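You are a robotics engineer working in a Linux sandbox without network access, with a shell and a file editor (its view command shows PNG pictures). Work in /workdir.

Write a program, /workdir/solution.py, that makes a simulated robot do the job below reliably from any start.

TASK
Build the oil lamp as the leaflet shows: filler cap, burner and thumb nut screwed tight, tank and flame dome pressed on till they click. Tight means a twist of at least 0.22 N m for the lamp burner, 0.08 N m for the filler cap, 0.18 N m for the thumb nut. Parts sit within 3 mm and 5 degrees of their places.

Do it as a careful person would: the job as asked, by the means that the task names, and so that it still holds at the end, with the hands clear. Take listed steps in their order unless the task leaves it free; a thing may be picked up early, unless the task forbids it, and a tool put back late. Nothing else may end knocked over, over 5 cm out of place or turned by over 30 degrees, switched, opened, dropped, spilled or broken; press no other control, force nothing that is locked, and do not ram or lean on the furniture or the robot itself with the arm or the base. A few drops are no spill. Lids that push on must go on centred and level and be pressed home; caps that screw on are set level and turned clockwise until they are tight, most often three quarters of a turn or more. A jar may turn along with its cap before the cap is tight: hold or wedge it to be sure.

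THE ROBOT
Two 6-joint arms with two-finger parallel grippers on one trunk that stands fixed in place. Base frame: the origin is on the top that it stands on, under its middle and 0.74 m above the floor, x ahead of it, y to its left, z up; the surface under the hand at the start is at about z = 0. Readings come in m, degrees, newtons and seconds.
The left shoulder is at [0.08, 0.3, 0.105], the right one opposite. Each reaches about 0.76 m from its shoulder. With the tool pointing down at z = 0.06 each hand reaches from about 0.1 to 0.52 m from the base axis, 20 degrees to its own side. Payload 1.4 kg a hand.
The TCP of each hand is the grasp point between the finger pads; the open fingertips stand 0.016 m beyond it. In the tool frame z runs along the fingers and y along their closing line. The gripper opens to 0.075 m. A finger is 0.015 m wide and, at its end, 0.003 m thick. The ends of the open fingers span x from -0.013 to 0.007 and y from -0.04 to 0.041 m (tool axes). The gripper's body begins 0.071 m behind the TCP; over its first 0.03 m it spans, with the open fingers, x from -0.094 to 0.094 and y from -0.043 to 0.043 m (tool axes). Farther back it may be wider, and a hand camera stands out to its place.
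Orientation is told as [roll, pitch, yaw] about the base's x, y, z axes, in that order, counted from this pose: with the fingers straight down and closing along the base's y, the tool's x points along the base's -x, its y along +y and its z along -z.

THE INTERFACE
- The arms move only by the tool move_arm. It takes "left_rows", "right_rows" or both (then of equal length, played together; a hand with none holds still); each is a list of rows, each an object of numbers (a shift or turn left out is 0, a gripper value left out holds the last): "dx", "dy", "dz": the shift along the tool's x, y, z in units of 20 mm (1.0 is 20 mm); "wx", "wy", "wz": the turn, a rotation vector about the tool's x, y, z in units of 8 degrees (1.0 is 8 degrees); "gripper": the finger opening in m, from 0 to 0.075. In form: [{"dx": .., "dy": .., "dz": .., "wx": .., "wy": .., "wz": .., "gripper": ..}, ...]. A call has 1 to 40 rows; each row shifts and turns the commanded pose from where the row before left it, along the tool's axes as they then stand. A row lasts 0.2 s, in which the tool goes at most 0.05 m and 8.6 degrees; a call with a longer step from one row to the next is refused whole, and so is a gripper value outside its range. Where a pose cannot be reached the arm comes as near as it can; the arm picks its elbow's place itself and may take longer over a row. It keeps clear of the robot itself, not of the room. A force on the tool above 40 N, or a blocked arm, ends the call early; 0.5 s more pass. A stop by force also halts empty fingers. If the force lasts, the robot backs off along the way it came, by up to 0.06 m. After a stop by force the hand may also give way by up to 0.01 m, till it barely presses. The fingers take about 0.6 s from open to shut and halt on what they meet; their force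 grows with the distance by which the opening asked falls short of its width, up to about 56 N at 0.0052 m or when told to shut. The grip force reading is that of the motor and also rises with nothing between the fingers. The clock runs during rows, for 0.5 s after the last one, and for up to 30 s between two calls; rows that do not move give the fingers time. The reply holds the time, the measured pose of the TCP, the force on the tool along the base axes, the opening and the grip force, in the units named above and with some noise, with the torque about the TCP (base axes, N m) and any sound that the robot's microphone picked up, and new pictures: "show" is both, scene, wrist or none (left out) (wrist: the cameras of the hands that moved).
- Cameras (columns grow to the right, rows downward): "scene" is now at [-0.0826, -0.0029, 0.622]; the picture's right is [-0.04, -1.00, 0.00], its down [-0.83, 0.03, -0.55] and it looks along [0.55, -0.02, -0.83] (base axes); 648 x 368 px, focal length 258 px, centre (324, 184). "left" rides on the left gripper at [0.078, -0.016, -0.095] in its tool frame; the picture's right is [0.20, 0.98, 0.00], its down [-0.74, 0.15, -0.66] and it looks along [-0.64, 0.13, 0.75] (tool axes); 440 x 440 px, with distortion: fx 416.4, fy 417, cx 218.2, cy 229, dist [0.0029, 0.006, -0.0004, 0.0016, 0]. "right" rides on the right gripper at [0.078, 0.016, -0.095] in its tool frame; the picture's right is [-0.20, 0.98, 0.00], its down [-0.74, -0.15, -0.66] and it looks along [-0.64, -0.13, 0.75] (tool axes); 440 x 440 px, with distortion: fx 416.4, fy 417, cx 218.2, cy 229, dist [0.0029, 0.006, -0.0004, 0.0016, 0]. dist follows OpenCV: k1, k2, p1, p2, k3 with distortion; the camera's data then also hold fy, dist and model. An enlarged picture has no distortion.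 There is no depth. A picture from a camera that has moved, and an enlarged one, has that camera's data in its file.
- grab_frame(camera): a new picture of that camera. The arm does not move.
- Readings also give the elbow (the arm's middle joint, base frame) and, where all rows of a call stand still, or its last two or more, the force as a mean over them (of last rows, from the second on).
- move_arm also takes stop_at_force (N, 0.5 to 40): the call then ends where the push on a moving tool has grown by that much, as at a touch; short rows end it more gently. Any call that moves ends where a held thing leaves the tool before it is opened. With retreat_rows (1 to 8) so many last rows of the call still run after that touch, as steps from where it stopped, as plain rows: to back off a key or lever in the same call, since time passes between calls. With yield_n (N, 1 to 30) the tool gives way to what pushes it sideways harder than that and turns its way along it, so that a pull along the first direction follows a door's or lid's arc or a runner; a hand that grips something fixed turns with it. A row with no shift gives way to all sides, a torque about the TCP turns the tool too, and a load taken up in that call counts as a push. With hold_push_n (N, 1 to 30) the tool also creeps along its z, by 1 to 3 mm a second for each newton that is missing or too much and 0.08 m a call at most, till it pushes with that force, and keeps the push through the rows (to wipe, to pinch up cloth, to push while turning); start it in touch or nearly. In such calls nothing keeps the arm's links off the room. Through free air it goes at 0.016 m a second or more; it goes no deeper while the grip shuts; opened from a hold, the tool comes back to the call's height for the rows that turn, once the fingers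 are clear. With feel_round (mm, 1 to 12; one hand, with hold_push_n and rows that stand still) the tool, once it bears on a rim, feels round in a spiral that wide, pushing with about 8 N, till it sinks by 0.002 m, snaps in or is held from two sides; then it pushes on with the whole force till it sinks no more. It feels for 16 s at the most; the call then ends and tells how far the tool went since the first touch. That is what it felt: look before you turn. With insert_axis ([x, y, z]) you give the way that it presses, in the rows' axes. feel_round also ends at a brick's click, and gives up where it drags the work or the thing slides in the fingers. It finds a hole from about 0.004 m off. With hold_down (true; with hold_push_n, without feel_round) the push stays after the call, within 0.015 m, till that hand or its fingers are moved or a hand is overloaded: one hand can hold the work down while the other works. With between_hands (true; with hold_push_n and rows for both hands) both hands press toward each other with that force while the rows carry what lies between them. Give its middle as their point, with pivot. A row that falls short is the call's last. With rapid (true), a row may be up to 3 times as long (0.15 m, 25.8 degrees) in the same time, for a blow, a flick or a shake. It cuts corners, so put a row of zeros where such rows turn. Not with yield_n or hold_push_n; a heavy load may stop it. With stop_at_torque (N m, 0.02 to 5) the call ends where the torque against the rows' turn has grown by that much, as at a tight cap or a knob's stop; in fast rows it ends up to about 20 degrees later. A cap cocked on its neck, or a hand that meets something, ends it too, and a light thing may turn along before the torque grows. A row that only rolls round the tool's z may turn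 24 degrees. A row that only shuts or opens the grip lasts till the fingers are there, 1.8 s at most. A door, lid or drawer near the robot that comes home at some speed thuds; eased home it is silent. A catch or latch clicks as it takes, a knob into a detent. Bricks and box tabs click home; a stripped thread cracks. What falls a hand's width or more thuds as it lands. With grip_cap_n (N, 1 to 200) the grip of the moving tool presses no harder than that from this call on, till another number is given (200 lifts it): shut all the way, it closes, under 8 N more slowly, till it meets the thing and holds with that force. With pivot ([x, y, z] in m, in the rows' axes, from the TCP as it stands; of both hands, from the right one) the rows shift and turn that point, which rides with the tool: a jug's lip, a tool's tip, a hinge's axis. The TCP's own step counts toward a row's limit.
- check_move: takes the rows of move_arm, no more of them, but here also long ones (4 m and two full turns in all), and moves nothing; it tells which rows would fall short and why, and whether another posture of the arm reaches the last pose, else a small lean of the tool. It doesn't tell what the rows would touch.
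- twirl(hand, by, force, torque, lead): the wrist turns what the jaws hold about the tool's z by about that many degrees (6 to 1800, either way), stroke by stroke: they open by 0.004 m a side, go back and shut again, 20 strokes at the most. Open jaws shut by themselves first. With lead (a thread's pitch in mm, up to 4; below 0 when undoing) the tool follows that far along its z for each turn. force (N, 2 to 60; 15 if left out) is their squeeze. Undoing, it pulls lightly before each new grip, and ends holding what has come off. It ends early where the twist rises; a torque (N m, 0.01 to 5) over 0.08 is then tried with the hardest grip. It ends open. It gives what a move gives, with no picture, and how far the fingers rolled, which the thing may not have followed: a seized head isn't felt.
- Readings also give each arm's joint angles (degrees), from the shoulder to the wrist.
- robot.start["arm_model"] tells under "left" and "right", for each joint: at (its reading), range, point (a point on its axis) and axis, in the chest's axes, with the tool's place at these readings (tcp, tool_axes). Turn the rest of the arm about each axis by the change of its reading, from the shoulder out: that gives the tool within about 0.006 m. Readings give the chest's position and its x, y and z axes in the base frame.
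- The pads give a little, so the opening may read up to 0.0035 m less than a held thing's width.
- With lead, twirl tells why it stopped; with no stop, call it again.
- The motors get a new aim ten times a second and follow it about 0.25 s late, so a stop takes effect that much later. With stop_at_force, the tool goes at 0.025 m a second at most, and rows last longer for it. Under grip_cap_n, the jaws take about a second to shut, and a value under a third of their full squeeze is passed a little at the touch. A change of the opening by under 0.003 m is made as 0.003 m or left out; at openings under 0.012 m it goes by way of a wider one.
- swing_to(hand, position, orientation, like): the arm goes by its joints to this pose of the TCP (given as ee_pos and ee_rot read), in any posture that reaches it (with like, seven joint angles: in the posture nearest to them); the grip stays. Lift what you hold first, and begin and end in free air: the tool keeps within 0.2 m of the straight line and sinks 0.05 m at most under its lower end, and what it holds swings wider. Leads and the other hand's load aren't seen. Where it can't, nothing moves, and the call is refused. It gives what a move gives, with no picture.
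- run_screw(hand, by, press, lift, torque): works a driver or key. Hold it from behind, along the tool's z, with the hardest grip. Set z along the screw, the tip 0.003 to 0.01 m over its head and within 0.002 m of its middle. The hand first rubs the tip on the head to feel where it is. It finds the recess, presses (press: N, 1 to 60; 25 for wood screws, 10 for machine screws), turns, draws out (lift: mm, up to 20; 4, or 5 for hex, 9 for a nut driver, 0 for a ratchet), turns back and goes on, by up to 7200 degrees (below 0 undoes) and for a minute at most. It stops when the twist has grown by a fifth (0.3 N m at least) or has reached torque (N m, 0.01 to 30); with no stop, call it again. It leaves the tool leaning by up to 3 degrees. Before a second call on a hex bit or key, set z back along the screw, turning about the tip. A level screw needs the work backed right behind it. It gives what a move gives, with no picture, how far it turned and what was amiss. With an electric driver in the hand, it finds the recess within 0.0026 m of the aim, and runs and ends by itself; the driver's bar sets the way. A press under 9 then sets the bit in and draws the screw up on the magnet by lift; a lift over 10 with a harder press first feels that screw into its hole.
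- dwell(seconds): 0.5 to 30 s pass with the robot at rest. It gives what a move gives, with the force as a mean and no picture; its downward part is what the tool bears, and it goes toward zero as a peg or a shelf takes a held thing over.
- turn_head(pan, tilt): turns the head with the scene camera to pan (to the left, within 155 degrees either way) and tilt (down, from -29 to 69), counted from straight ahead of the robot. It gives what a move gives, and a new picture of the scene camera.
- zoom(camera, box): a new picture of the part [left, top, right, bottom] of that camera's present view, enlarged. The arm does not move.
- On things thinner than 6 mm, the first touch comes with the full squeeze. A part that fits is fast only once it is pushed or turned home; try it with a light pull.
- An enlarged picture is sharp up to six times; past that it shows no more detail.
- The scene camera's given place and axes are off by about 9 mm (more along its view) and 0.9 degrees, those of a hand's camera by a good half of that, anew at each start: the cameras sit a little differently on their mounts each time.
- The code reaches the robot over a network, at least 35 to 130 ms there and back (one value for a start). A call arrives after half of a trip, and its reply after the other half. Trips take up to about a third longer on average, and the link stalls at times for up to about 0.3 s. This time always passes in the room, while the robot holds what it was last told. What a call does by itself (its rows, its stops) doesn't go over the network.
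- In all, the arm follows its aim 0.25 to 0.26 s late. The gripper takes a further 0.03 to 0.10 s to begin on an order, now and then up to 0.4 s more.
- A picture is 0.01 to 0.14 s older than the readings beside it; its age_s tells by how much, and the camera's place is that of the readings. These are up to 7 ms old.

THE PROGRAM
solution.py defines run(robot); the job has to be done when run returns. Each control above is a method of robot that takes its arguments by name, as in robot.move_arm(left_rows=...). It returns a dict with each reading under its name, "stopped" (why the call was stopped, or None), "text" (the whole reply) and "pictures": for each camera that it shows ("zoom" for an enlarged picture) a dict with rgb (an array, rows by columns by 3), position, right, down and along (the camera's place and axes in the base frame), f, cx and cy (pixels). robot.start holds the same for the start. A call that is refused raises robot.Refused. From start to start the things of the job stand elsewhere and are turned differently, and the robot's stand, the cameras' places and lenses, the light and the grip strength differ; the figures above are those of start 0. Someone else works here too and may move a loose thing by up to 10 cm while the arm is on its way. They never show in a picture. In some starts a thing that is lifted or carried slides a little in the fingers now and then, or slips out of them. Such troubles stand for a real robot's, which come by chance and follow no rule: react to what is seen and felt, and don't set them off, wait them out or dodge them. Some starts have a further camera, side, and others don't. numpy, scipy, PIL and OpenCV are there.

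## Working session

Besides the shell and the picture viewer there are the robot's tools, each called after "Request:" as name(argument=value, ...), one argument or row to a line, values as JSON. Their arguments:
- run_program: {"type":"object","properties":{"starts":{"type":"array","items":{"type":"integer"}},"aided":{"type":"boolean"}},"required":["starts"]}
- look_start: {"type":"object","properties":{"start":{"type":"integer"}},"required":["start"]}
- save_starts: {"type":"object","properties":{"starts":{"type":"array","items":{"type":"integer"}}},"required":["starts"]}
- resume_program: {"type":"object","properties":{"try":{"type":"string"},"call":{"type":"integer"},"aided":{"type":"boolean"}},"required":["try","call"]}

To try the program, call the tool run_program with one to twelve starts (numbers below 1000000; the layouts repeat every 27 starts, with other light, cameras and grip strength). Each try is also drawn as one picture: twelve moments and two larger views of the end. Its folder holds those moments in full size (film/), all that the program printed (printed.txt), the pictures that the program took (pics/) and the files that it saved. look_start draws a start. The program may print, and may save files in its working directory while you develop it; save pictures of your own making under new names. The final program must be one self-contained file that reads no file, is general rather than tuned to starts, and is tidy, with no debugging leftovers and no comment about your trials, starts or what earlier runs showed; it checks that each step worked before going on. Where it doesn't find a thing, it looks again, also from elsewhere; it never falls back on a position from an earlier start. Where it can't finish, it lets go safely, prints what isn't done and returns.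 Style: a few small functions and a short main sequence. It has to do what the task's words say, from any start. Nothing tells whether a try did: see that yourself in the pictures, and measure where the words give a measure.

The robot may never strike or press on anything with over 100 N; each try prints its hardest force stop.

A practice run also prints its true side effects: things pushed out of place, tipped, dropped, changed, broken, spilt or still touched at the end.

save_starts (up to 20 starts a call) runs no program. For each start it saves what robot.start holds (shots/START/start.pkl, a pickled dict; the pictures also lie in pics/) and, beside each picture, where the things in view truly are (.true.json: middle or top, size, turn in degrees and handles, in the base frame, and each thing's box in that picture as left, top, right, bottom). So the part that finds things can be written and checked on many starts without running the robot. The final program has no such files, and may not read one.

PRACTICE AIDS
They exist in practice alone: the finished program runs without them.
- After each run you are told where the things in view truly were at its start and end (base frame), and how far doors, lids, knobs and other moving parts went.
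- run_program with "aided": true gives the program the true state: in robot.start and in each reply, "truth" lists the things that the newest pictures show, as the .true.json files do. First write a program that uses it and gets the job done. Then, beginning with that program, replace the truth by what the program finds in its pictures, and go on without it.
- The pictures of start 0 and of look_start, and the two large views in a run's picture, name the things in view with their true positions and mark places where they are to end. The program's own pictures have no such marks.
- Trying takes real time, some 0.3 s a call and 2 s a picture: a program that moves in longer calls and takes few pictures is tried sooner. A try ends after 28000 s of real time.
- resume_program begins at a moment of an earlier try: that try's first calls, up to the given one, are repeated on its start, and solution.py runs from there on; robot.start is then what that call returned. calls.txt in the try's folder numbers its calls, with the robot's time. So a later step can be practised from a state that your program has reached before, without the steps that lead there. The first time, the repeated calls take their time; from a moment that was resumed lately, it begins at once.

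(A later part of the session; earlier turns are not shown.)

```bash
cd /workdir && awk 'length>130{print FILENAME": "FNR": "$0}' src/*.py; sed -n 150,397p src/e_shop.py
```

```text
src/g_mount.py: 25:     return beside < 3.5 and abs(above) < (3 if STEPS[part.name].twist else 2.5) and askew < (4.5 if part.mesh.radius > 0.03 else 7)
    def look(self, camera, point, radius, things=()):
        """Fits these things and all others in a camera's view; tells which of them were seen."""
        picture, fingers = self.close_up(camera, point, radius), [arm.fingers for arm in self.arms if arm.camera is camera]
        order = [*fingers, *things, *(thing for thing in self.in_view() if thing not in things)]
        return [thing for thing in order if self.fit(picture, thing, thing in things)]

    # ------------------------------------------------------------ finding

    def floors(self, spots, thing):
        """The spots raised onto the stand, the tank or the rack where one of these lies under them."""
        spots = spots.copy()
        for under in (self.things[name] for name in ("stand", "rack", "tank")):
            if under.known() and under is not thing and thing.name in STEPS and (thing.handled or thing.name != "tank"):
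                T, half, _ = under.blocks[0]
                T = self.world.pose(under) @ T
                inside = np.all(np.abs(carry(inverse(T), spots)[:, :2]) < half[:2], axis=1)
                spots[inside, 2] = T[2, 3] + half[2]
        return spots

    def places(self, thing, spots):
        """Poses and spots where the thing may be, the likelier ones first, each with its doubt and its weight."""
        rack, areas, unsteady = self.things["rack"], [spots], thing.handled or thing.name == "reflector"
        if self.troubles and thing.name in STEPS and self.host_of(thing) in self.lamp():
            yield poses_of(thing, UPRIGHT), carry(self.seat_of(thing), corners([0], [0], (0, 0.005))), doubt_lying, 1
        if rack.known() and thing.name in HOLDERS:
            holder = carry(self.world.pose(rack), HOLDERS[thing.name] * MM)
            yield poses_of(thing, UPRIGHT), holder, doubt_lying, 1
            near = length(spots - holder[0]) < 0.25
            if thing.name == "reflector" and near.sum() < 0.5 * len(spots):
                areas.insert(0, spots[near])
        for area, rest in itertools.product(areas, RESTS[thing.name]):
            yield poses_of(thing, rest), area, doubt_lying, 1 if rest == RESTS[thing.name][0] else 0.85 if unsteady else 0.6
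        for tilt in (0, 45, 68) if thing.name == "wick" and thing.handled else ():
            yield poses_of(thing, (tilt, 0)), spots, doubt_lying, 0.85 if tilt else 1
        for rest in RESTS[thing.name] if thing.handled else ():
            if rest[0] % 180 == 0 and thing.name != "washer":
                yield poses_of(thing, rest), spots, doubt_leaning, 0.8
            if thing.name in STEPS and rest == RESTS[thing.name][0]:
                yield poses_of(thing, rest), spots[spots[:, 2] > 0] + 0.01 * UP, doubt_leaning, 0.8

    def find(self, picture, thing, around=None):
        """Searches the picture for a thing: all over the table till it is plainly found, or round a point in every pose."""
        step, best, thing.local = 0.007 if thing.name in ANGULAR else 0.004, (0, None), None
        spots, least = self.floors(grid(step), thing), LEAST_MERIT.get(thing.colour, 0.3)
        if around is not None:
            spots = spots[length((spots - around)[:, :2]) < 0.16]
        if thing.handled:
            spots = spots[self.on_top(spots, -0.03)]
        if thing.handled and thing.name == "wick":  # the leaflet's margins look much like it
            paper = Obstacles(self.world, [other for other in self.world.placed() if other.name == "leaflet"])
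            spots, least = spots[paper.gaps(spots)[1:].min(0, initial=1) > 0.015], 0.42
        beds = ("rack", "stand")[:1 + thing.handled]
        others = Obstacles(self.world, [other for other in self.in_view() if other.parent is None and other.name not in beds])
        searched = picture.unprinted() if thing.name == "leaflet" else picture
        tries = 20 if thing.name in ("leaflet", "rack", "reflector") else 8
        for poses, spots, doubt_of, weight in self.places(thing, spots):
            found = self.world.search(searched, thing, poses, spots, step, doubt_of, tries)
            found = [(weight * merit, T) for merit, T in found
                     if np.mean(others.gaps(carry(T, thing.mesh.samples(100)))[1:].min(0, initial=1) < -3 * MM) < 0.08]
            best = max([best, *found], key=lambda result: result[0])
            if best[0] > 1.3 * least and around is None:
                break
        if best[0] > least:
            self.world.put(thing, best[1], doubt_lying(thing, best[1]))
            if thing.name != "leaflet":  # its shape is too loosely known to correct the camera by
                self.world.fit(picture, thing, 0.2)
                self.ground(thing)
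            self.world.explain(picture, thing)
        return thing.known()

    def lose(self, thing):
        """Gives up a thing's place, but notes where to look for it."""
        T = self.world.pose(thing)
        self.last_seen[thing], thing.local = T[:3, 3] * (1, 1, 0), None
        return T

    def missing(self):
        return [thing for thing in self.things.values() if thing.local is None]

    def measure_top(self, picture):
        """Finds the table's edges, and keeps the arms from going past the far three."""
        T = self.world.pose(self.things["rack"])
        spots = carry(T, grid(0.01, (-1.2, 1.2), (-1.2, 0.6)))
        at = carry(inverse(self.world.pose(self.head)), spots)
        table = cv2.erode(picture.likeness("table"), np.ones((7, 7), np.uint8))
        on = carry(inverse(T), spots[(picture.read(table, picture.pixels(at)) > 0.5) & (at[:, 2] > 0.2)]) / MM
        (left, front, _), (right, back, _) = np.percentile(on, (0.1, 99.9), axis=0)
        self.top.blocks = [block(xs, ys, (-100, 1500)) for xs, ys in (
            ((left - 500, left - 100), (front + 300, back)), ((right + 10, right + 500), (front, back)),
            ((left, right), (back + 10, back + 500)))]
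        self.top.edges = np.array([(left, front), (right, back)]) * MM
        self.world.put(self.top, np.eye(4), doubt(), self.things["rack"])

    def on_top(self, spots, margin):
        """Which spots lie so far within the table's edges."""
        on, (low, high) = carry(inverse(self.world.pose(self.top)), spots)[:, :2], self.top.edges
        return np.all((on > low + margin) & (on < high - margin), axis=1)

    def viewpoints(self, room, point, distances, hidden=(), worth=lambda way: 0):
        """Postures from which a hand's camera has a good view of the point, each with its merit and the arm."""
        arm, sight = room.arm, Obstacles(self.world, [thing for thing in self.world.placed() if thing not in hidden])
        eye, ray = arm.camera.local[:3, 3], unit(arm.camera.local[:3, 2] + (0.12, 0, 0.1))
        outward, views = heading(point - base_of(arm.name)), []
        for rolls in ((0,), (-30, 30), (-60, 60), (-90, 90)):
            for yaw, tilt, roll, distance in itertools.product(range(-135, 136, 15), range(-30, 51, 10), rolls, distances):
                T = turn(2, outward + yaw) @ turn(1, -tilt) @ DOWN @ nudged(np.eye(4), np.r_[np.radians(roll) * ray, 0, 0, 0])
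                way = T[:3, :3] @ ray
                T[:3, 3] = point - distance * way - T[:3, :3] @ eye
                ease = room.ease(T, scale=2)
                if ease > 5:
                    line = point - np.arange(0.04, distance, 0.015)[:, None] * way
                    clear = min(sight.gaps(line)[1:].min(), (cdist(line, room.others[:, :3]) - room.others[:, 3]).min())
                    merit = ease + min(clear, 0.025) / 0.002 + worth(way) - abs(roll) / 30
                    views.append((merit + RANDOM.normal(0, 0.3 + min(self.troubles, 2)), arm, joints_for(arm.name, T)))
            if len(views) > 80:
                break
        return views

    def turn_to(self, viewpoints, alone=True):
        """Takes an arm to the best viewpoint to which there is a way, and tells which arm."""
        failed = []
        for _, arm, q in sorted(viewpoints, key=lambda viewpoint: -viewpoint[0]):
            if len(failed) < 8 and all(length((q - other) * LEVERS) > 0.15 for other in failed):
                self.park(*[arm.other] * alone)
                path = arm.route(q, 0.03, 80 + 40 * len(failed))
                if path:
                    arm.go_along(path)
                    return arm
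                failed.append(q)

    def park(self, *arms):
        for arm in arms:
            if length((arm.joints() - PARKED) * LEVERS) > 0.05:
                arm.travel(PARKED)

    def review(self, picture, around=None, doubtful=()):
        """Confirms the loose things that a picture should show and searches it for the others; gives those that are gone."""
        lost = {}
        for thing in self.in_view():
            if thing.known() and thing.parent is None and thing.name != "rack" and self.shows(picture, thing):
                if thing in doubtful or not self.fit(picture, thing, True):
                    lost[thing] = self.lose(thing)
        self.explain(picture)
        for thing in self.missing():
            self.find(picture, thing, lost[thing][:3, 3] if thing in lost and around is not None else around)
        return {thing: T for thing, T in lost.items() if not thing.known()}

    def survey(self, pan=0, tilt=55):
        """Clears the head's view of the table and reviews that."""
        self.park(*self.arms)
        picture = self.overview(pan, tilt)
        self.take_bearings(picture)
        self.review(picture)
        if not self.top.known() and self.things["rack"].known():
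            self.measure_top(picture)

    def peer(self, arm, point, doubtful=(), wary=False):
        """Reviews a hand's whole view, and the head's if something is gone; tells whether it gave bearings."""
        picture = self.close_up(arm.camera, point, 1.0)
        agreed = self.take_bearings(picture)
        if wary and not agreed:  # a camera that has yet to find its bearings would misplace things
            return False
        gone = self.review(picture, point, doubtful)
        for thing, T in gone.items():
            self.world.put(thing, T, doubt_lying(thing, T))
        if gone:
            self.survey()
        return agreed

    def face(self, thing):
        """Takes a hand's camera to look at a thing from the side, and tells which arm's."""
        T = self.world.pose(thing)
        middle, views = carry(T, thing.mesh.centre), []
        hidden = [thing, *(other for other in self.things.values() if other.mounted and thing.in_lamp())]
        for arm in self.arms:
            def worth(way):
                _, behind, above = -way @ T[:3, :3]
                angle = min(behind + 0.3, 0) + 0.5 * above if thing.name == "reflector" else -abs(way[2] + 0.7)
                return 10 * angle - 15 * length(middle - base_of(arm.name))

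            views += self.viewpoints(Room(arm, but=[arm.other]), middle, (0.24, 0.3, 0.36), hidden, worth)
        return self.turn_to(views)

    def inspect(self, thing):
        """Looks at a loose thing and its neighbours; if in doubt it is found afresh."""
        arm, T = self.face(thing), self.world.pose(thing)
        if arm:
            self.peer(arm, carry(T, thing.mesh.centre), [thing] if self.troubles or lean(T) > 15 else [])
            if thing.known():
                self.turned_over(arm.camera, thing)

    def turned_over(self, camera, thing):
        """A part that has tumbled may look much the same either way up; tells whether the other way fits, and takes that."""
        T = self.world.pose(thing)
        if thing.parent or not (thing.handled and INVERTED in RESTS[thing.name] and abs(T[2, 2]) > 0.9):
            return False
        picture = self.close_up(camera, carry(T, thing.mesh.centre), thing.mesh.radius + 0.03)
        over = T @ shift(z=thing.mesh.points[:, 2].max()) @ turn(0, 180)
        (same, _), (other, over) = (self.world.trial(picture, thing, pose, doubt(3, 0, 5, 2)) for pose in (T, over))
        if other > max(same * (1 + 0.1 * over[2, 2]), LEAST_MERIT.get(thing.colour, 0.3)):
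            self.world.put(thing, over, doubt(1, 0, 3, 2))
            self.ground(thing)
            return True
        return False

    def shows(self, picture, thing):
        """Whether much of the thing would show in the picture, and large enough."""
        near = picture.camera is self.head or length(self.world.seen_from(picture.camera, thing)[:3, 3]) < 0.45
        return near and self.world.showing(picture, thing)[1] > 0.5

    def take_bearings(self, picture):
        """Fits the things in a hand's view, starting from the one that most others agree with."""
        world, things = self.world, self.in_view()
        saved = world.x, world.P
        results = [(0.55, *saved)]
        for first in things:
            if self.fit(picture, first):
                results.append((sum(self.fit(picture, thing) for thing in things if thing is not first), world.x, world.P))
            world.x, world.P = saved
        agreement, world.x, world.P = max(results, key=lambda result: result[0])
        return agreement > 0.55

    def scan(self, arm, needed=0):
        """Looks over the table with a hand till nothing is missing and so many views have given bearings."""
        points = [self.last_seen[thing] for thing in self.missing() if thing in self.last_seen]
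        for point in [*points, *LOOKOUTS * (1, -SIDE[arm.name], 0)]:
            if needed > 0 or self.missing():
                if self.turn_to(self.viewpoints(Room(arm), point, (0.32, 0.38, 0.44), worth=lambda way: -8 * way[2])):
                    needed -= self.peer(arm, point, wary=needed > 0)
        self.park(arm)

    def explain(self, picture):
        for thing in self.world.placed():
            if thing.mesh:
                self.world.explain(picture, thing)

    def get_ready(self):
        """Measures each hand's camera against its fingers, clears the view and looks round."""
        for arm in self.arms:
            for gap in (0.02, OPEN):
                arm.grip(gap)
                self.look(arm.camera, arm.pose()[:3, 3], 1.0)
            arm.rise()
        for pan, tilt in ((0, 55), (-20, 48), (20, 48)):
            if self.missing():
                self.survey(pan, tilt)
        for needed, arm in itertools.product((3, 0), self.arms):
            self.scan(arm, needed)
```

```bash
cd /workdir && cat src/f_job.py
```

```text
from e_shop import *


# ---------------------------------------------------------------- taking and laying down

Grip = collections.namedtuple("Grip", "frames width bite tilt force askews cost under firm", defaults=((0,), 0, 0, True))
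Choice = collections.namedtuple("Choice", "grip frame tilt askew")


def across(*points, yaws=range(0, 360, 15)):
    """Frames at these points (mm) for the pads to bear on, closing along their y axes."""
    return [shift(*np.multiply(point, MM)) @ turn(2, yaw) for point in points for yaw in yaws]


RIM = [DISH @ turn(2, angle) @ shift(0.042, 0, 0.0353) @ turn(1, 78) @ turn(2, yaw)
       for angle in range(0, 360, 30) for yaw in (90, -90)]
ASKEW = (0, -10, 10, -20, 20)
GRIPS = {  # where the pads bear, the width there and how far they reach down (mm), best tilt, squeeze (N)
    "stand": [Grip(across((42, -32, 19), (-42, -32, 19), yaws=(0, 180)), 65.6, 10, 0, 200)],
    "tank": [Grip(across((0, 0, 34), yaws=(0, 180)), 58, 22, 0, 200, ASKEW)],
    "cap": [Grip(across((0, 0, 9)), 24.8, 11, 10, 30)],
    "washer": [Grip(across((0, 0, 1.75)), 50, 9, 0, 25, under=6), Grip(across((0, 0, 2.4)), 50, 2.8, 0, 25, cost=8)],
    "burner": [Grip(across((0, 0, 12)), 44, 14, 10, 30)],
    "wick": [Grip(across((0, 0, 98)), 9.1, 7, 25, 15),
             Grip(across((0, 0, 52), (0, 0, 15), yaws=range(0, 360, 30)), 9.1, 7, 90, 15, cost=12, firm=False)],
    "collar": [Grip(across((0, 0, 12)), 58, 13, 15, 45)],
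    "dome": [Grip(across((0, 0, 21.5)), 36, 9, 15, 200)],
    "reflector": [Grip(across((0, 0, 39), yaws=(90, -90)), 15.5, 16, 60, 200, ASKEW),
                  Grip(across((0, 0, 45), yaws=(90, -90)), 15.5, 16, 60, 200, ASKEW, 1.5),
                  Grip(RIM, 5.8, 10, 0, 200, ASKEW, 9, firm=False)],
    "nut": [Grip(across((0, 0, 9.5)), 25.6, 10, 30, 45)],
    "chimney": [Grip(across((0, 0, 141)), 39.8, 26, 42, 30),
                Grip(across((0, 0, 14), yaws=range(0, 360, 30)), 50.8, 14, 100, 40, cost=12, firm=False)],
}
PAD = np.array([(x, 0, z) for z in np.arange(-12, 16.1, 0.5) for x in np.arange(-30, 6.1, 0.5)
                if x > np.interp(z, *np.array(FINGER)[:, :2].T)]) * MM
BACK = shift(z=-0.06)
SQUAT = ("cap", "burner", "collar", "dome", "nut")
SLENDER = ("wick", "reflector")
CLICKING = ("tank", "dome")
SPINS = np.arange(0, 360, 5)
NOWHERE = np.zeros((0, 3))
BERTHS = {"chimney": 0.06, "rack": 0.01}


def lifted(part, tool):
    return shift(z=0.042 if part.name == "wick" else 0.02) @ tool


def opening(grip, spare=22):
    return min(OPEN, (grip.width + spare) * MM)


def tilted(T, choice):
    return T @ choice.frame @ turn(1, -choice.tilt) @ turn(0, choice.askew)


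def grasp_pose(part, T, choice):
    """The tool's pose for holding the part, which is at T."""
    tool = tilted(T, choice) @ DOWN
    heights = PAD @ tool[2, :3]
    bite = min(choice.grip.bite * MM, 1.35 * (tool[2, 3] - carry(T, part.mesh.points)[:, 2].min()) + choice.grip.under * MM)
    return tool @ shift(*-PAD[heights < heights.min() + bite].mean(0))


def squeezed(part, held, choice):
    """The part's pose in the hand once the pads have centred it."""
    point = choice.frame[:3, 3]
    normal = choice.frame[:3, 1] if part.name in ANGULAR else unit(held[1, :3] * (1, 1, 0))
    lever = np.cross(held[:3, :3] @ normal, (0, 1, 0))
    out = nudged(held, np.r_[unit(lever) * np.arcsin(min(length(lever), 1)), 0, 0, 0])
    out[:3, 3] += carry(held, point) * (1, 0, 1) - carry(out, point)
    return out


def touching(shop, part, T):
    """The table, the part and whatever it touches at T."""
    obstacles = Obstacles(shop.world, shop.world.placed())
    gaps = obstacles.gaps(carry(T, part.mesh.samples(200))).min(1)
    return {None, part, *(owner for owner, gap in zip(obstacles.owners, gaps) if gap < 5 * MM)}


def above_table(grip, tool):
    """Whether the gripper stays above the table with its tool at that pose."""
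    balls = hand_balls("left", opening(grip))
    heights = carry(tool, balls[:, :3])[:, 2] - balls[:, 3]
    return heights.min() > -MM and heights[2 * len(FINGER_BALLS):].min() > 4 * MM


def choices(part, T):
    """Grasps in which the fingers meet nothing of the part but what they grip; each with its cost."""
    own = Obstacles(None, [part])
    for grip in GRIPS[part.name]:
        thin = grip.frames is RIM
        shut = hand_balls("left", opening(grip, 12 if thin else 3))[:2 * len(FINGER_BALLS)]
        for choice in itertools.product([grip], grip.frames, range(-45, 46, 15) if thin else range(-160, 161, 5), grip.askews):
            choice = Choice(*choice)
            _, sideways, upward, _ = tilted(T, choice)[2]
            if upward > (0.05 if part.name == "chimney" else 0.45) and (thin or abs(sideways) < 0.45):
                tool = grasp_pose(part, T, choice)
                held = squeezed(part, inverse(tool) @ T, choice)
                if above_table(grip, tool) and np.min(own.gaps(carry(inverse(held), shut[:, :3]))[1:] - shut[:, 3]) > -MM:
                    cost = grip.cost + abs(choice.tilt - grip.tilt) / 5 + abs(choice.askew) / 3 + 10 * abs(sideways) * (not thin)
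                    yield cost + 30 * max(0.45 - upward, 0), choice, tool, held


def grasp_options(shop, part, but):
    """All grasps that clear the things round the part, best first, with how near they come to the robot's body."""
    T, trunk, options = shop.world.pose(part), shop.world.things["trunk"], []
    near, grasps = touching(shop, part, T), list(choices(part, T))
    for arm, grip in itertools.product(shop.arms, GRIPS[part.name]):
        room = Room(arm, opening(grip), near, [arm.other, trunk, *but])
        body = Room(arm, opening(grip), [None], [arm.other, *(thing for thing in shop.world.placed() if thing is not trunk)])
        shut = Room(arm, opening(grip, 0), [None], [arm.other, trunk, part, *but])
        for cost, choice, tool, held in grasps:
            ease = room.ease(tool, tool @ BACK, lifted(part, tool)) if choice.grip is grip else 0
            ease = min(ease, shut.ease(tool, scale=0.5)) if ease > 0 and grip.under else ease
            if ease > 0:
                cramped = max(25 - min(body.clearance(joints_for(arm.name, pose)) for pose in (tool, tool @ BACK)) / MM, 0)
                tried = sum(np.exp(-length(between(tool, old) * (2, 2, 2, 30, 30, 30)) ** 2)
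                            for other, old in shop.grasps if other is arm)
                options.append((ease - cost - 6 * tried - cramped / 4, arm, choice, held, tool, cramped, tried))
    return sorted(options, key=lambda option: -option[0])


def takings(shop, part, but=()):
    """Ways to take the part, best first: the merit, the arm, the choice of grasp and the part's pose in the hand.

    Grasps close to the robot's body are asked about, and the closest count only where there is no other.
    """
    options, kept = grasp_options(shop, part, but), []
    for closest, spare in ((21, 0.008), (55, 0.006), (55, 0)):
        kept, asked = [], 0
        for *option, tool, cramped, tried in options:
            asked += 0 < cramped < closest
            if not cramped or (cramped < closest and len(kept) < 15 and asked < 80 and admitted(shop, *option[1:3], tool, spare)):
                kept.append((option, tried))
        if any(tried < 0.5 for _, tried in kept):
            break
    return [option for option, _ in kept]


def admitted(shop, arm, choice, tool, spare):
    """Asks the robot about a grasp that is reached from the front, with so much to spare all round."""
    shop.park(*shop.arms)
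    if abs(arm.gap - opening(choice.grip)) > 4 * MM:
        arm.grip(opening(choice.grip))
    asides = spare * corners((-1, 1), (-1, 1), [-0.4])
    path = [joints_for(arm.name, shift(*aside) @ tool @ shift(z=-back)) for back in (0.06, 0.03, 0) for aside in asides]
    front = path[0] * (0.7, 1, 1, 1, 1, 1)
    lead_in = [*np.linspace(arm.joints(), front, 4)[1:], *np.linspace(front, path[0], 4)[1:]]
    return np.isfinite(path).all() and arm.admits(lead_in + path)


def lamp_room(shop, arm, part, but=()):
    return Room(arm, opening(GRIPS[part.name][0], 12), shop.lamp(), [arm.other, part, *but], loaded=False)


def drop_of(held):
    """How far the fingertips reach below a part that is held so (mm)."""
    tips = carry(inverse(held), corners(FINGER[-1][1:3], [0], FINGER[-1][:1]) * MM)
    return max(-tips[:, 2].min() / MM, 0)


def mountings(shop, room, part, held):
    """The merit of mounting a part that is held so, and the tool's best pose for it with the part in its seat."""
    step, seat = STEPS[part.name], shop.seat_of(part) @ shift(z=1.3 * drop_of(held) * MM)
    tools = [seat @ turn(2, spin) @ inverse(held) for spin in ([0] if part.name in ANGULAR else SPINS)]
    eases = np.array([room.ease(tool, tool @ shift(z=-0.035), shift(z=step.clear * MM) @ tool) for tool in tools])
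    if step.twist:
        eases += sum(np.cumprod([np.roll(eases > 4, way * k) for k in range(1, 13)], axis=0).sum(0) for way in (1, -1)) / 3
    eases += 0.3 * (np.maximum(np.roll(eases, 2), 0) + np.maximum(np.roll(eases, -2), 0))
    return eases.max(), tools[eases.argmax()]


def fit_to_mount(part, choice, held):
    """Whether a grasp is firm enough for mounting, and upright enough for pressing or screwing."""
    return choice.grip.firm and -held[2, 2] > (0.85 if part.name in CLICKING else 0.55 if STEPS[part.name].twist else -1)


def sight_part(shop, arm, part):
    """Looks at a loose part from close by; if it is not where it should be, it is searched for round there."""
    middle = carry(shop.world.pose(part), part.mesh.centre)
    things = [thing for thing in shop.lamp() if thing.name == "tank" and part.name == "stand"] + [part]
    if not set(things) & set(shop.look(arm.camera, middle, part.mesh.radius + 0.03, things)):
        picture = shop.close_up(arm.camera, middle, 1.0)
        shop.lose(part)
        shop.explain(picture)
        shop.find(picture, part, middle * (1, 1, 0))
        raise Trouble(f"the {part.name} is not where it was")
    if shop.turned_over(arm.camera, part):
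        raise Trouble(f"the {part.name} lies the other way up")


def grips(arm):
    width = arm.choice.grip.width
    return width - 4.5 < arm.gap / MM < width / np.cos(np.radians(arm.choice.askew)) + 2.5


def check_grip(arm):
    if not grips(arm):
        raise Trouble(f"the {arm.name} hand has no proper grip")


def take(shop, part, arm, choice):
    """Closes in on the part, looking twice on the way, and grips it."""
    world = shop.world

    def goal():
        return grasp_pose(part, world.pose(part), choice)

    arm.choice = choice
    shop.grasps.append((arm, goal()))
    shop.park(arm.other)
    arm.grip(opening(choice.grip))
    arm.travel(joints_for(arm.name, goal() @ BACK))
    sight_part(shop, arm, part)
    arm.glide(goal() @ shift(z=-0.03))
    sight_part(shop, arm, part)
    arm.settle(goal() @ shift(z=-0.02), 1.5 * MM)
    arm.glide(goal() @ shift(z=-0.002), stop_at_force=15)
    arm.settle(goal(), 0.8 * MM)
    if choice.grip.bite < 3:  # a thin edge is only caught with the fingertips on what it lies on
        arm.follow(arm.line(shift(z=-0.004) @ arm.pose(), 0.001), stop_at_force=6)
        arm.relax()
    arm.grip(0, choice.grip.force)
    check_grip(arm)
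    world.put(part, squeezed(part, world.seen_from(arm.hand, part), choice), doubt(1.5, 1.5, 0.7, 0.7), arm.hand)
    arm.load, arm.mishaps, part.handled = part, 0, True


def lift(shop, arm):
    arm.glide(lifted(arm.load, arm.pose()))
    sight_load(shop, arm)


def let_go(shop, arm, parent=None, spare=12):
    """Opens the fingers and draws them back."""
    part, arm.load = arm.load, None
    shop.world.hand_over(part, parent, doubt(1.5, 1.5, 1.5, 1.5))
    arm.grip(opening(arm.choice.grip, spare))
    arm.move(arm.within_reach(arm.pose() @ shift(z=-0.035)))


def free_spots(shop, part, avoid):
    """Spots on the table with room round them for the part and a hand."""
    spots = grid(0.025, (0.1, 0.66), (-0.7, 0.7))
    spots = spots[shop.on_top(spots, 0.1)]
    obstacles = Obstacles(shop.world, [thing for thing in shop.world.placed() if thing is not part])
    beside = cdist(spots, avoid).min(1, initial=1) - 1.5 * BERTHS.get(part.name, 0)
    room = np.minimum(obstacles.gaps(spots + 0.01 * UP)[1:].min(0), beside)
    room -= length(part.mesh.points[:, :2]).max()
    return spots[room > 0.025], room[room > 0.025]


def layings(shop, part, avoid):
    """Spots and turns for laying the part down so that it is easy to take again: the best first, and some of the rest."""
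    here, options = shop.world.pose(part)[:3, 3], []
    bases = [base_of(name) for name in (SIDE if part.name != "reflector" else ["left"])]
    for spot, space in zip(*free_spots(shop, part, avoid)):
        base = min(bases, key=lambda base: length(spot - base))
        cost = 10 * abs(length((spot - base)[:2]) - 0.33) + 3 * length(spot - here) - 20 * min(space, 0.07)
        cost += 8 * max(abs(spot[1]) - 0.45, 0) + 0.1 * min(len(shop.grasps), 8) * RANDOM.random()
        yaw = heading(spot - base) - (90 if part.name != "tank" else 180 * (base[1] < 0))
        options += [(cost + abs(turned) / 100, spot, yaw + turned) for turned in range(-150, 181, 30)]
    options = [option[1:] for option in sorted(options, key=lambda option: option[0])]
    return options[:400] + options[400::11]


def rests_for(part):
    """The ways in which the part may come to lie, each with the tilt and roll at which it is let go."""
    leans = {UPRIGHT: (0, 15, 30), LYING: (0, 15)} if part.name in SQUAT else {}
    if part.name in SLENDER:
        leans = {RESTS[part.name][0]: (0, -20, -40)}
    return [(rest, (rest[0] + more, rest[1])) for rest in RESTS[part.name] for more in leans.get(rest, [0])]


def holding(part, tilt, choice, held):
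    """The spin of a held part that lets the hand lay it down with that tilt, and the tool's pose on it; or None."""
    T = resting(part, tilt, 0)
    spin = turn(2, (heading(T[2]) - heading(-held[2])) * (part.name not in ANGULAR))
    grasp = spin @ inverse(held)
    return (spin, grasp) if (T @ grasp)[2, 2] < -0.05 and above_table(choice.grip, T @ grasp) else None


def onward_grasps(shop, part, rest):
    """The arms and grasps (tool poses on the part) that get it from that rest to its usual one, or straight to its seat."""
    usual = [tilt for other, tilt in rests_for(part) if other == RESTS[part.name][0] != rest]
    due = part is shop.wanted and part.name in ANGULAR and stand_placed(shop, part)
    rooms, grasps = [lamp_room(shop, arm, part) for arm in shop.arms], []
    for _, choice, _, held in sorted(choices(part, resting(part, rest, 0)), key=lambda grasp: grasp[0]) if usual or due else []:
        if any(holding(part, tilt, choice, held) for tilt in usual):
            grasps += [(arm, inverse(held)) for arm in shop.arms]
        elif due and fit_to_mount(part, choice, held):
            grasps += [(room.arm, inverse(held)) for room in rooms if mountings(shop, room, part, held)[0] > 5]
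    return grasps[::len(grasps) // 60 * 2 + 1]


def reachable_layings(shop, part, ways, avoid):
    """Poses on the table that these ways of holding can reach, each with its way and how well it leads on (0 to 1)."""
    rooms = {arm: Room(arm, opening(GRIPS[part.name][0]), [None], [arm.other, part], loaded=False) for arm in shop.arms}

    def reaches(arm, tool, least=6):
        return rooms[arm].ease(tool, tool @ BACK, lifted(part, tool)) > least

    for rest, tilt in rests_for(part):
        able = [(arm, choice, *hold) for _, arm, choice, held in ways for hold in [holding(part, tilt, choice, held)] if hold]
        onward = onward_grasps(shop, part, rest) if able else []
        settled = rest == RESTS[part.name][0] and not onward
        for spot, yaw in layings(shop, part, avoid) if able else []:
            T, landed = (shift(*spot) @ resting(part, way, yaw) for way in (tilt, rest))
            way = next((way for way in able[:30] if reaches(way[0], T @ way[3], 9 if tilt == UPRIGHT else 6)), None)
            if way:
                yield settled + sum(reaches(arm, landed @ grasp, 8) for arm, grasp in onward) / 5, T @ way[2], *way[:2]
                if not onward:
                    break


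def find_laying(shop, part, ways, avoid=NOWHERE):
    """The best pose on the table that one of these ways of holding the part can reach, and that way."""
    options = []
    for promise, *laying in reachable_layings(shop, part, ways, avoid):
        if promise >= 1:
            return laying
        options.append((promise + 0.3 * RANDOM.random(), laying))
    if not options:
        raise Trouble(f"no way to move the {part.name}")
    return max(options, key=lambda option: option[0])[1]


def set_aside(shop, part, avoid=NOWHERE):
    """Moves a loose part to a better place on the table."""
    T, arm, choice = find_laying(shop, part, takings(shop, part), avoid)
    take(shop, part, arm, choice)
    lift(shop, arm)
    lay_down(shop, arm, T)


def unload(shop, arm):
    """Lays down what the arm holds."""
    lay_down(shop, arm, find_laying(shop, arm.load, [(0, arm, arm.choice, shop.world.seen_from(arm.hand, arm.load))])[0])


def loose_near(shop, point, part):
    """The loose parts round a point other than this one, the nearest first."""
    loose = [thing for thing in shop.in_view() if thing.name in GRIPS and not thing.in_lamp() and thing is not part]
    gaps = [length((shop.world.pose(thing)[:3, 3] - point)[:2]) for thing in loose]
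    return [loose[i] for i in np.argsort(gaps) if gaps[i] < 0.22]


def lay_down(shop, arm, T):
    world, part = shop.world, arm.load

    def goal(height):
        held = world.seen_from(arm.hand, part)
        return shift(z=height) @ (T if part.name in ANGULAR else spun_like(T, planned @ held)) @ inverse(held)

    planned = T @ inverse(world.seen_from(arm.hand, part))
    arm.travel(joints_for(arm.name, goal(0.04)))
    sight_load(shop, arm)
    arm.glide(goal(0.015))
    arm.settle(goal(0.012), 2 * MM)
    arm.follow(arm.line(goal(-0.003), 0.003), stop_at_force=8)
    arm.relax()
    let_go(shop, arm, spare=22)
    world.put(part, T, doubt_lying(part, T))
    sight_part(shop, arm, part)


def sight_load(shop, arm):
    """Measures how the part sits in the hand, where it may have slid or swung round."""
    world, part = shop.world, arm.load
    check_grip(arm)
    if part in shop.look(arm.camera, arm.pose()[:3, 3], 0.03 + part.mesh.radius, [part]):
        return
    picture, held = shop.close_up(arm.camera, arm.pose()[:3, 3], 1.0), world.seen_from(arm.hand, part)
    pivot, options = shift(*carry(held, arm.choice.frame[:3, 3])), [(LEAST_MERIT.get(part.colour, 0.3), held)]
    options += [world.trial(picture, part, pivot @ turn(1, a) @ inverse(pivot) @ held, SLIDES[1]) for a in range(-90, 91, 15)]
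    world.put(part, max(options, key=lambda option: option[0])[1], SLIDES[1], arm.hand)


# ---------------------------------------------------------------- the stand's place

PLATE = np.array([p for p in corners(np.linspace(-81, 81, 21), np.linspace(-79, 79, 21), [8]) if abs(p[:2]).max() > 78]) * MM


def slide_path(start, goal, delay, bow):
    """Poses of the stand on a bowed way from start to goal; it begins to turn after a share of that way."""
    step, times = between(start, goal), np.linspace(0, 1 + delay, 24)
    aside = 4 * bow * np.cross(UP, unit(step[3:]))
    return [nudged(start, np.r_[step[:3] * turned, (step[3:] + aside * (1 - gone)) * gone])
            for turned, gone in zip(np.maximum(times - delay, 0), np.minimum(times, 1))]


def misplacement(spot):
    """How far a spot lies outside those where the lamp leaves each arm room to work and to watch the other."""
    left, right = (length((spot - base_of(name))[:2]) for name in SIDE)
    return max(abs(left - 0.4) - 0.08, abs(right - 0.37) - 0.07, 0.2 - spot[0], (spot[0] - 0.3) / 2)


def stand_placed(shop, part):
    """Whether the stand is where both arms can work on the lamp; that matters most for the reflector."""
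    if not shop.things["stand"].known():
        return False
    T, strict = shop.world.pose(shop.things["stand"]), part.name in ("tank", "reflector")
    turned = abs(wrapped(heading(T[:, 0]) - heading(T[:3, 3] - base_of("left")) + 62))
    return misplacement(T[:3, 3]) < shop.allowance + (0.02 if strict else 0.05) and turned < (15 if strict else 23)


def in_the_way(obstacles, path):
    """The things that the stand would meet on a path or crowd at its end."""
    gaps = np.array([obstacles.gaps(carry(T, PLATE)).min(1) for T in path])
    berth = np.array([BERTHS.get(owner and owner.name, 0) for owner in obstacles.owners])
    hit = (gaps.min(0) < np.minimum(0.015 + berth, gaps[0] - 0.002)) | (gaps[-1] < 0.025 + 1.3 * berth * (berth > 0.02))
    return list(dict.fromkeys(owner for owner, blocked in zip(obstacles.owners[1:], hit[1:]) if blocked))


def plan_slide(shop):
    """The path to a place where both arms can work on the lamp, and the parts that lie in the way."""
    start, best = shop.world.pose(shop.things["stand"]), (np.inf,)
    obstacles = Obstacles(shop.world, [thing for thing in shop.world.placed() if not thing.in_lamp()])
    for spot in sorted(grid(0.02, (0.15, 0.42), (-0.2, 0.17)), key=misplacement):
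        goal = shift(*spot) @ turn(2, heading(spot - base_of("left")) - 62)
        for delay, bow in itertools.product((0, 0.5, 1), (0, -0.04, 0.04, -0.08, 0.08)):
            cost = 14 * length(spot - (0.26, 0, 0)) + 400 * max(misplacement(spot), 0) + 0.1 * delay + 5 * abs(bow)
            if cost < best[0]:
                path = slide_path(start, goal, delay, bow)
                blockers = in_the_way(obstacles, path)
                cost += sum(1 if thing.name in GRIPS and thing.name not in ("wick", "washer") else 60 for thing in blockers)
                best = min(best, (cost, path, [thing for thing in blockers if thing.name in GRIPS]), key=lambda plan: plan[0])
    return best[1:]


def slide_on(shop, path):
    """Drags the stand by a pair of its clips as far along the path as one grasp allows."""
    world, stand, options = shop.world, shop.things["stand"], []
    for _, arm, choice, held in takings(shop, stand)[:60]:
        room, count = Room(arm, OPEN, [None], [arm.other, *shop.lamp()]), 0
        lamp = Obstacles(world, shop.lamp())
        for T in path:
            tool = T @ inverse(held)
            if room.ease(tool, tool @ BACK) < 4:
                break
            links = arm_balls(arm.name, joints_for(arm.name, tool), BODY_BALLS)
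            if np.min(lamp.gaps(carry(path[0] @ inverse(T), links[:, :3])) - links[:, 3]) < 0.012:
                break
            count += 1
        options.append((count - len(options) / 20, count, arm, choice))
    if not options or max(count for _, count, _, _ in options) < 3:
        raise Trouble("no way to move the stand")
    _, count, arm, choice = max(options, key=lambda option: option[0])
    take(shop, stand, arm, choice)
    grasp = world.seen_from(stand, arm.hand)
    tools = [shift(z=0.004 * (0 < i < count - 1)) @ path[i] @ grasp for i in range(count)]
    reply = arm.follow([joints_for(arm.name, T) for a, b in zip(tools, tools[1:]) for T in straight(a, b)], stop_at_force=25)
    arm.relax()
    let_go(shop, arm)
    T = world.pose(stand)
    world.put(stand, shift(*T[:2, 3]) @ turn(2, heading(T[:, 0])), doubt(0.1, 5, 8, 0.2))
    sight_part(shop, arm, stand)
    if reply["stopped"]:
        raise Trouble("the stand did not slide all the way")
    return path[count - 1:]
```

```bash
cd /workdir && cat src/g_mount.py
```

```text
from f_job import *


# ---------------------------------------------------------------- mounting

PITCH = 1.5
PATIENCE = 4800
GENTLE = 8


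def focus_of(shop, part):
    """Where the cameras look while the part goes to its seat."""
    return carry(shop.seat_of(part), STEPS[part.name].focus * MM * UP)


def off_seat(shop, part):
    """How far the part is beside and above its seat (mm), and how far it is turned out of it."""
    T = inverse(shop.seat_of(part)) @ shop.world.pose(part)
    at_mouth = carry(T, max(STEPS[part.name].entry * MM - T[2, 3], 0) * UP)
    return length(at_mouth[:2]) / MM, T[2, 3] / MM, max(lean(T), abs(heading(T[:, 0])) * (part.name in ANGULAR))


def in_place(shop, part):
    beside, above, askew = off_seat(shop, part)
    return beside < 3.5 and abs(above) < (3 if STEPS[part.name].twist else 2.5) and askew < (4.5 if part.mesh.radius > 0.03 else 7)


def entered(shop, part):
    """Whether the part is already on its way into its seat."""
    if not (part.known() and shop.host_of(part) in shop.lamp()):
        return False
    beside, above, askew = off_seat(shop, part)
    return beside < 5 and askew < 10 and -8 < above < STEPS[part.name].entry - 3


def sight_seated(shop, part, cameras, height=0.5):
    """Measures a part that should be so many mm above its seat; tells whether it showed."""
    step, host = STEPS[part.name], shop.host_of(part)
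    shop.world.put(part, shift(*np.add(step.seat, height * UP) * MM), doubt(1.2, 1.2 * (part.name in ANGULAR), 0.5, 2), host)
    return any([part in shop.look(camera, focus_of(shop, part), step.view * MM + 0.01, [*supports(shop, part), part])
                for camera in cameras])


def supports(shop, part):
    """What tells the place of the part's seat, the plainest first."""
    host, names = shop.host_of(part), ("tank", "reflector")[:1 + (part.name == "nut")]
    return [*(thing for thing in map(shop.things.get, names) if thing.mounted and thing is not host), host]


def plan_mount(shop, part, but=()):
    """The best arm and grasp for taking the part and mounting it, if there is one."""
    rooms, merits, options = {arm: lamp_room(shop, arm, part, but) for arm in shop.arms}, {}, [(-np.inf, None, None)]
    for merit, arm, choice, held in takings(shop, part, but):
        if fit_to_mount(part, choice, held):
            key = arm, id(choice.frame if part.name in ANGULAR else choice.grip), choice.tilt, choice.askew
            if key not in merits:
                merits[key] = mountings(shop, rooms[arm], part, held)[0]
            options.append((merit + merits[key], arm, choice))
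    return max(options, key=lambda option: option[0])[1:]


def make_room(shop, part):
    """Moves a loose thing that is in the way of taking or mounting the part, or else the part itself."""
    here, seat, free = shop.world.pose(part)[:3, 3], shop.seat_of(part)[:3, 3], bool(takings(shop, part))
    avoid = np.vstack([point * (1, 1, 0) + 0.09 * corners((-1, 0, 1), (-1, 0, 1), [0]) for point in (here, seat)])
    crowd = loose_near(shop, seat if free else here, part)[:3]
    for but in [[thing] for thing in crowd] + [crowd] * (len(crowd) > 1):
        if (plan_mount(shop, part, but)[0] if free else takings(shop, part, but)) and takings(shop, but[0]):
            return set_aside(shop, but[0], avoid)
    set_aside(shop, part)


class Mounting:
    """Brings the part in an arm's grip into its seat, watched by both hands."""

    def __init__(self, shop, arm):
        self.shop, self.world, self.arm, self.part = shop, shop.world, arm, arm.load
        self.step, self.host, self.watchers = STEPS[arm.load.name], shop.host_of(arm.load), [arm.camera]
        self.merit, self.planned = mountings(shop, lamp_room(shop, arm, self.part), self.part, self.held())

    def held(self):
        return self.world.seen_from(self.arm.hand, self.part)

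    def goal(self, height):
        """The tool's pose that has the part so many mm above its seat."""
        seat = self.shop.seat_of(self.part)
        seat = seat if self.part.name in ANGULAR else spun_like(seat, self.planned @ self.held())
        return seat @ shift(z=height * MM) @ inverse(self.held())

    def height(self):
        """How much farther the part can go down while it is held (mm)."""
        return off_seat(self.shop, self.part)[1] - drop_of(self.held())

    def measure(self):
        """Fits the part and its host from each watching camera; gives what each of them saw."""
        self.world.loosen(self.host, doubt(0.05, 0.1, 0.2, 0.1))
        things, focus = [*supports(self.shop, self.part), self.part], focus_of(self.shop, self.part)
        views = [self.shop.look(camera, focus, self.step.view * MM, things) for camera in self.watchers]
        check_grip(self.arm)
        return views

    def watch(self):
        """Measures, and tells how many cameras saw both the part and its host."""
        views = self.measure()
        if not any(thing.in_lamp() for seen in views for thing in seen):
            raise Trouble("the lamp is not where it was")
        if not any(self.part in seen for seen in views):
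            raise Trouble(f"the {self.part.name} has shifted in the grip")
        return sum(self.part in seen and self.host in seen for seen in views)

    def call_watcher(self):
        """Brings the other hand's camera to look across the latest line of sight; if it can't come, the head helps."""
        if self.arm.other.gap < 0.9 * OPEN:
            self.arm.other.grip(OPEN)
        arm, room, mouth = self.arm, Room(self.arm.other), carry(self.shop.seat_of(self.part), self.step.entry * MM * UP)
        lower = arm_balls(arm.name, joints_for(arm.name, self.goal(0)), hand_balls(arm.name, OPEN))
        room.others = np.vstack([room.others, lower])
        latest = unit((mouth - self.world.pose(self.watchers[-1])[:3, 3]) * (1, 1, 0))
        hidden = [thing for thing in self.shop.things.values() if thing.mounted or thing is self.part]
        views = self.shop.viewpoints(room, mouth, (0.2, 0.25, 0.3), hidden,
                                     lambda way: 8 * len(self.watchers) * abs(np.cross(latest, way)[2]) + 4 * way[2])
        if self.shop.turn_to(views, alone=False):
            self.watchers = [arm.camera, arm.other.camera]
        elif self.shop.head not in self.watchers:
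            self.watchers.append(self.shop.head)

    def line_up(self, height, play):
        self.arm.glide(self.goal(height), stop_at_force=12)
        for tries in range(6):
            self.watch()
            beside, _, askew = off_seat(self.shop, self.part)
            if beside < play and askew < 2:
                return
            self.arm.settle(self.goal(height), 0.8 * play * MM, self.held()[:3, 3], upward=0.3)
            if tries >= 2 and beside < 2.5 and askew < 4:
                return
        raise Trouble(f"the {self.part.name} does not line up")

    def approach(self):
        """Brings the part over its seat and makes sure that it is seen there from two sides."""
        arm = self.arm
        self.shop.park(arm.other)
        arm.travel(joints_for(arm.name, self.goal(self.step.clear + 10)))
        sight_load(self.shop, arm)
        self.call_watcher()
        self.watch()
        self.line_up(self.step.clear, 1.5)
        if self.watch() < 2 or self.part.name in SLENDER:
            self.call_watcher()
            self.watch()

    def push(self, depth, force):
        """Goes so many mm straight down, or till the push has grown by the force."""
        self.arm.follow(self.arm.line(shift(z=-depth * MM) @ self.arm.pose(), 0.004), stop_at_force=force)
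        self.arm.relax()

    def sink(self):
        """Pushes the part down, feeling round for the way if need be; tells whether it is caught."""
        firm = min(14, 0.7 * self.arm.choice.grip.force)
        for force in (GENTLE, firm, None, firm):
            beside, above, askew = off_seat(self.shop, self.part)
            on_rim = force != GENTLE and above > self.step.entry - 1 and (beside > 1.2 + self.step.play or askew > 4)
            if self.height() < self.step.catch or beside > 4 or askew > 6 or on_rim:
                break
            if force:
                self.push(self.height() + 2, force)
            else:
                self.arm.feel_down(3, 10)
            self.world.loosen(self.shop.things["stand"], doubt(0, 0.3, 0.5, 0))
            if force != GENTLE or self.step.twist or self.height() > self.step.catch:
                self.measure()
        return self.height() < self.step.catch and off_seat(self.shop, self.part)[0] < 5

    def insert(self):
        """Lowers the part till it is in its seat, or on the thread or the catch."""
        for attempt in range(5):
            if attempt % 2 == 0 and attempt or not entered(self.shop, self.part):
                self.line_up(self.step.entry + 3, self.step.play)
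            if self.sink():
                return
            self.call_watcher()
        raise Trouble(f"the {self.part.name} does not go in")

    def press(self):
        """Pushes ever harder till a click is heard."""
        for depth in (10, 15, 22):
            if not self.shop.clicked:
                self.push(depth, 36)
        if not self.shop.clicked:
            raise Trouble(f"the {self.part.name} does not click")

    def finish(self):
        """Lets go and checks the part's place."""
        let_go(self.shop, self.arm, self.host)
        if not (sight_seated(self.shop, self.part, self.watchers) and in_place(self.shop, self.part)):
            raise Trouble(f"the {self.part.name} does not show in its place")
        self.part.mounted = True


class Screwing:
    """Turns a part down its thread, stroke by stroke, about the axis of its seat."""

    def __init__(self, shop, arm):
        self.shop, self.world, self.arm, self.part = shop, shop.world, arm, arm.load
        self.grasp, self.level = shop.world.seen_from(self.part, arm.hand), max(off_seat(shop, self.part)[1], 0)
        arm.load = None
        shop.world.hand_over(self.part, shop.host_of(self.part), doubt())
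        shop.park(arm.other)
        self.room = lamp_room(shop, arm, self.part)

    def tool(self, spin, sunk=0.0):
        return self.shop.seat_of(self.part) @ shift(z=(self.level - sunk) * MM) @ turn(2, spin) @ self.grasp

    def spin(self):
        return heading((inverse(self.shop.seat_of(self.part)) @ self.arm.pose() @ inverse(self.grasp))[:, 0])

    def free(self, way):
        """How far the tool can turn on that way."""
        spin, angles = self.spin(), range(5, 161, 5)
        return max(itertools.takewhile(lambda a: self.room.ease(self.tool(spin + way * a), scale=1.6) > 3, angles), default=0)

    def stroke(self, step, torque):
        """Turns clockwise till the twist rises; gives whether it did, and how far the tool got."""
        spin = self.spin()
        path = [self.tool(spin - a, 0.5 + a * PITCH / 360) for a in np.arange(step, max(self.free(-1), 10) + 0.1, step)]
        reply = self.arm.follow([joints_for(self.arm.name, T) for T in path], stop_at_torque=torque)
        turned = wrapped(spin - self.spin())
        self.level -= turned * PITCH / 360
        self.arm.relax()
        return "torque" in (reply["stopped"] or ""), turned

    def regrip(self):
        """Opens, turns back, measures the part's height and grips it again."""
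        arm, part = self.arm, self.part
        arm.grip(opening(arm.choice.grip, 12))
        self.grasp = grasp_pose(part, np.eye(4), arm.choice)
        spin, back = self.spin(), self.free(1)
        arm.move([joints_for(arm.name, self.tool(spin + a)) for a in np.linspace(0, back, back // 7 + 2)])
        self.world.loosen(self.shop.things["stand"], doubt(0, 0.7, 1, 0))
        if not sight_seated(self.shop, part, [arm.camera], self.level) or not entered(self.shop, part):
            raise Trouble(f"the {part.name} is off its thread")
        self.level = max(off_seat(self.shop, part)[1], 0)
        arm.settle(self.tool(spin + back), MM)
        arm.grip(0, arm.choice.grip.force)
        check_grip(arm)

    def tighten(self):
        """The part is tight when the twist stops two strokes running, with the part down."""
        twist, stops, left = STEPS[self.part.name].twist, 0, 3200
        while left > 0:
            if self.free(-1) < 30 or (stops and self.level >= 2):
                self.regrip()
            if self.free(-1) < 15:
                raise Trouble(f"no room to turn the {self.part.name}")
            stopped, turned = self.stroke(2.0 if stops else 4.0 if self.level < 2 else 6.0, twist + 0.11)
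            stops, left = (stops + 1 if turned < 12 else 1) if stopped else 0, left - max(turned, 60)
            if stops >= 2 and self.level < min(1.5 + stops / 4, 3):
                self.arm.load = self.part
                return
        raise Trouble(f"the {self.part.name} does not get tight")


def mount(shop, part):
    """One go at a part: it is mounted, or at least put where that is easier."""
    arm = next((arm for arm in shop.arms if arm.load is part), None)
    if arm is None:
        arm, choice = plan_mount(shop, part)
        if arm is None:
            return make_room(shop, part)
        take(shop, part, arm, choice)
        if not entered(shop, part):
            lift(shop, arm)
    job = Mounting(shop, arm)
    if not entered(shop, part):
        if job.merit < 0 or not fit_to_mount(part, arm.choice, job.held()):
            return unload(shop, arm)
        job.approach()
        shop.clicked = False
    job.insert()
    if part.name in CLICKING:
        job.press()
    if job.step.twist:
        job.watchers = [arm.camera]
        Screwing(shop, arm).tighten()
    job.finish()


# ---------------------------------------------------------------- the whole job

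def place_stand(shop, part):
    """Moves a part that is in the way of the stand or, once none is, the stand."""
    if stand_placed(shop, part):
        return
    path, blockers = plan_slide(shop)
    if blockers:
        return set_aside(shop, blockers[0], np.vstack([carry(T, PLATE) for T in path]))
    shop.allowance = max(misplacement(path[-1][:3, 3]), 0)
    while len(path) > 1:
        path = slide_on(shop, path)


def back_off(shop, arm):
    """Frees a hand after a trouble: with its load straight up, or else open and backward."""
    part = arm.load
    arm.relax()
    inside = part and part.name != "stand" and entered(shop, part)
    carried = part and part.name != "stand" and not inside
    if carried and grips(arm):
        away, arm.mishaps = shift(z=0.06) @ arm.pose(), arm.mishaps + 1
    else:
        if part:
            shop.world.hand_over(part, shop.host_of(part) if inside else None, doubt(5, 5, 3, 3))
        if carried:
            shop.lose(part)
        arm.load, away = None, arm.pose() @ shift(z=-0.04)
        arm.grip(min(arm.gap + 0.015, OPEN))
    if arm.pose()[2, 3] < 0.3:
        arm.withdraw(away)


def recover(shop):
    """Clears the view and finds out afresh where everything is."""
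    for arm in shop.arms:
        back_off(shop, arm)
    shop.survey()
    for arm in shop.arms:
        if not arm.load:
            shop.scan(arm)


def sight(shop, thing):
    """Makes sure of a loose thing's place, looking from elsewhere if need be."""
    if thing.known():
        shop.inspect(thing)
    for arm in shop.arms:
        if not thing.known():
            shop.scan(arm)
    if not thing.known():
        raise Trouble(f"the {thing.name} is not to be seen")


def recheck(shop, part):
    """Looks from the side at a part that was left on the lamp: it is done, on its way, or else loose again."""
    step = STEPS[part.name]
    height, arm = np.clip(off_seat(shop, part)[1], 0.5, step.catch), shop.face(part)
    if not (arm and sight_seated(shop, part, [arm.camera], height) and entered(shop, part)):
        shop.world.hand_over(part, None, doubt(3, 3, 2, 2))
    elif in_place(shop, part) and not step.twist and (shop.clicked or part.name not in CLICKING):
        part.mounted = True


def advance(shop, part):
    """Takes the next step toward having the part mounted."""
    holder = next((arm for arm in shop.arms if arm.load), None)
    if holder:
        sight_load(shop, holder)
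        worthwhile = holder.load is part and holder.mishaps % 4 < 3 and shop.things["stand"].known()
        return mount(shop, part) if worthwhile else unload(shop, holder)
    if part in shop.lamp():
        recheck(shop, part)
        if part.mounted or not part.in_lamp():
            return
    elif not stand_placed(shop, part):
        sight(shop, shop.things["stand"])
        return place_stand(shop, part)
    else:
        sight(shop, part)
    if part.in_lamp() or stand_placed(shop, part):
        mount(shop, part)


def attempt(shop, task, *arguments):
    """Carries out a task, and tells whether it went without trouble."""
    try:
        task(*arguments)
    except Exception as trouble:
        print(trouble)
        shop.troubles += 1
        return False
    return True


def build(shop, part):
    """Keeps at a part till it is mounted; tells whether it is."""
    shop.wanted, shop.troubles, shop.grasps, shop.clicked, smooth = part, 0, [], False, True
    for _ in range(30):
        smooth = (smooth or attempt(shop, recover, shop)) and attempt(shop, advance, shop, part)
        if part.mounted or shop.time > PATIENCE:
            break
    return part.mounted


def lower_load(shop, arm):
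    """Lowers the load where it is till it touches something, and lets go."""
    lowest = carry(shop.world.pose(arm.load), arm.load.mesh.points)[:, 2].min()
    arm.follow(arm.within_reach(shift(z=-lowest - 0.003) @ arm.pose()), stop_at_force=8)
    arm.relax()
    let_go(shop, arm)


def leave(shop):
    """Lays down whatever is held and takes the hands clear."""
    for arm in shop.arms:
        attempt(shop, back_off, shop, arm)
        for release in (unload, unload, lower_load):
            if arm.load:
                attempt(shop, release, shop, arm)
        attempt(shop, shop.park, arm)


def run(robot):
    shop = Shop(robot)
    attempt(shop, shop.get_ready)
    for name in STEPS:
        if not build(shop, shop.things[name]):
            break
    leave(shop)
    undone = [name for name in STEPS if not shop.things[name].mounted]
    print("not done: " + ", ".join(undone) if undone else "the lamp is built")
```

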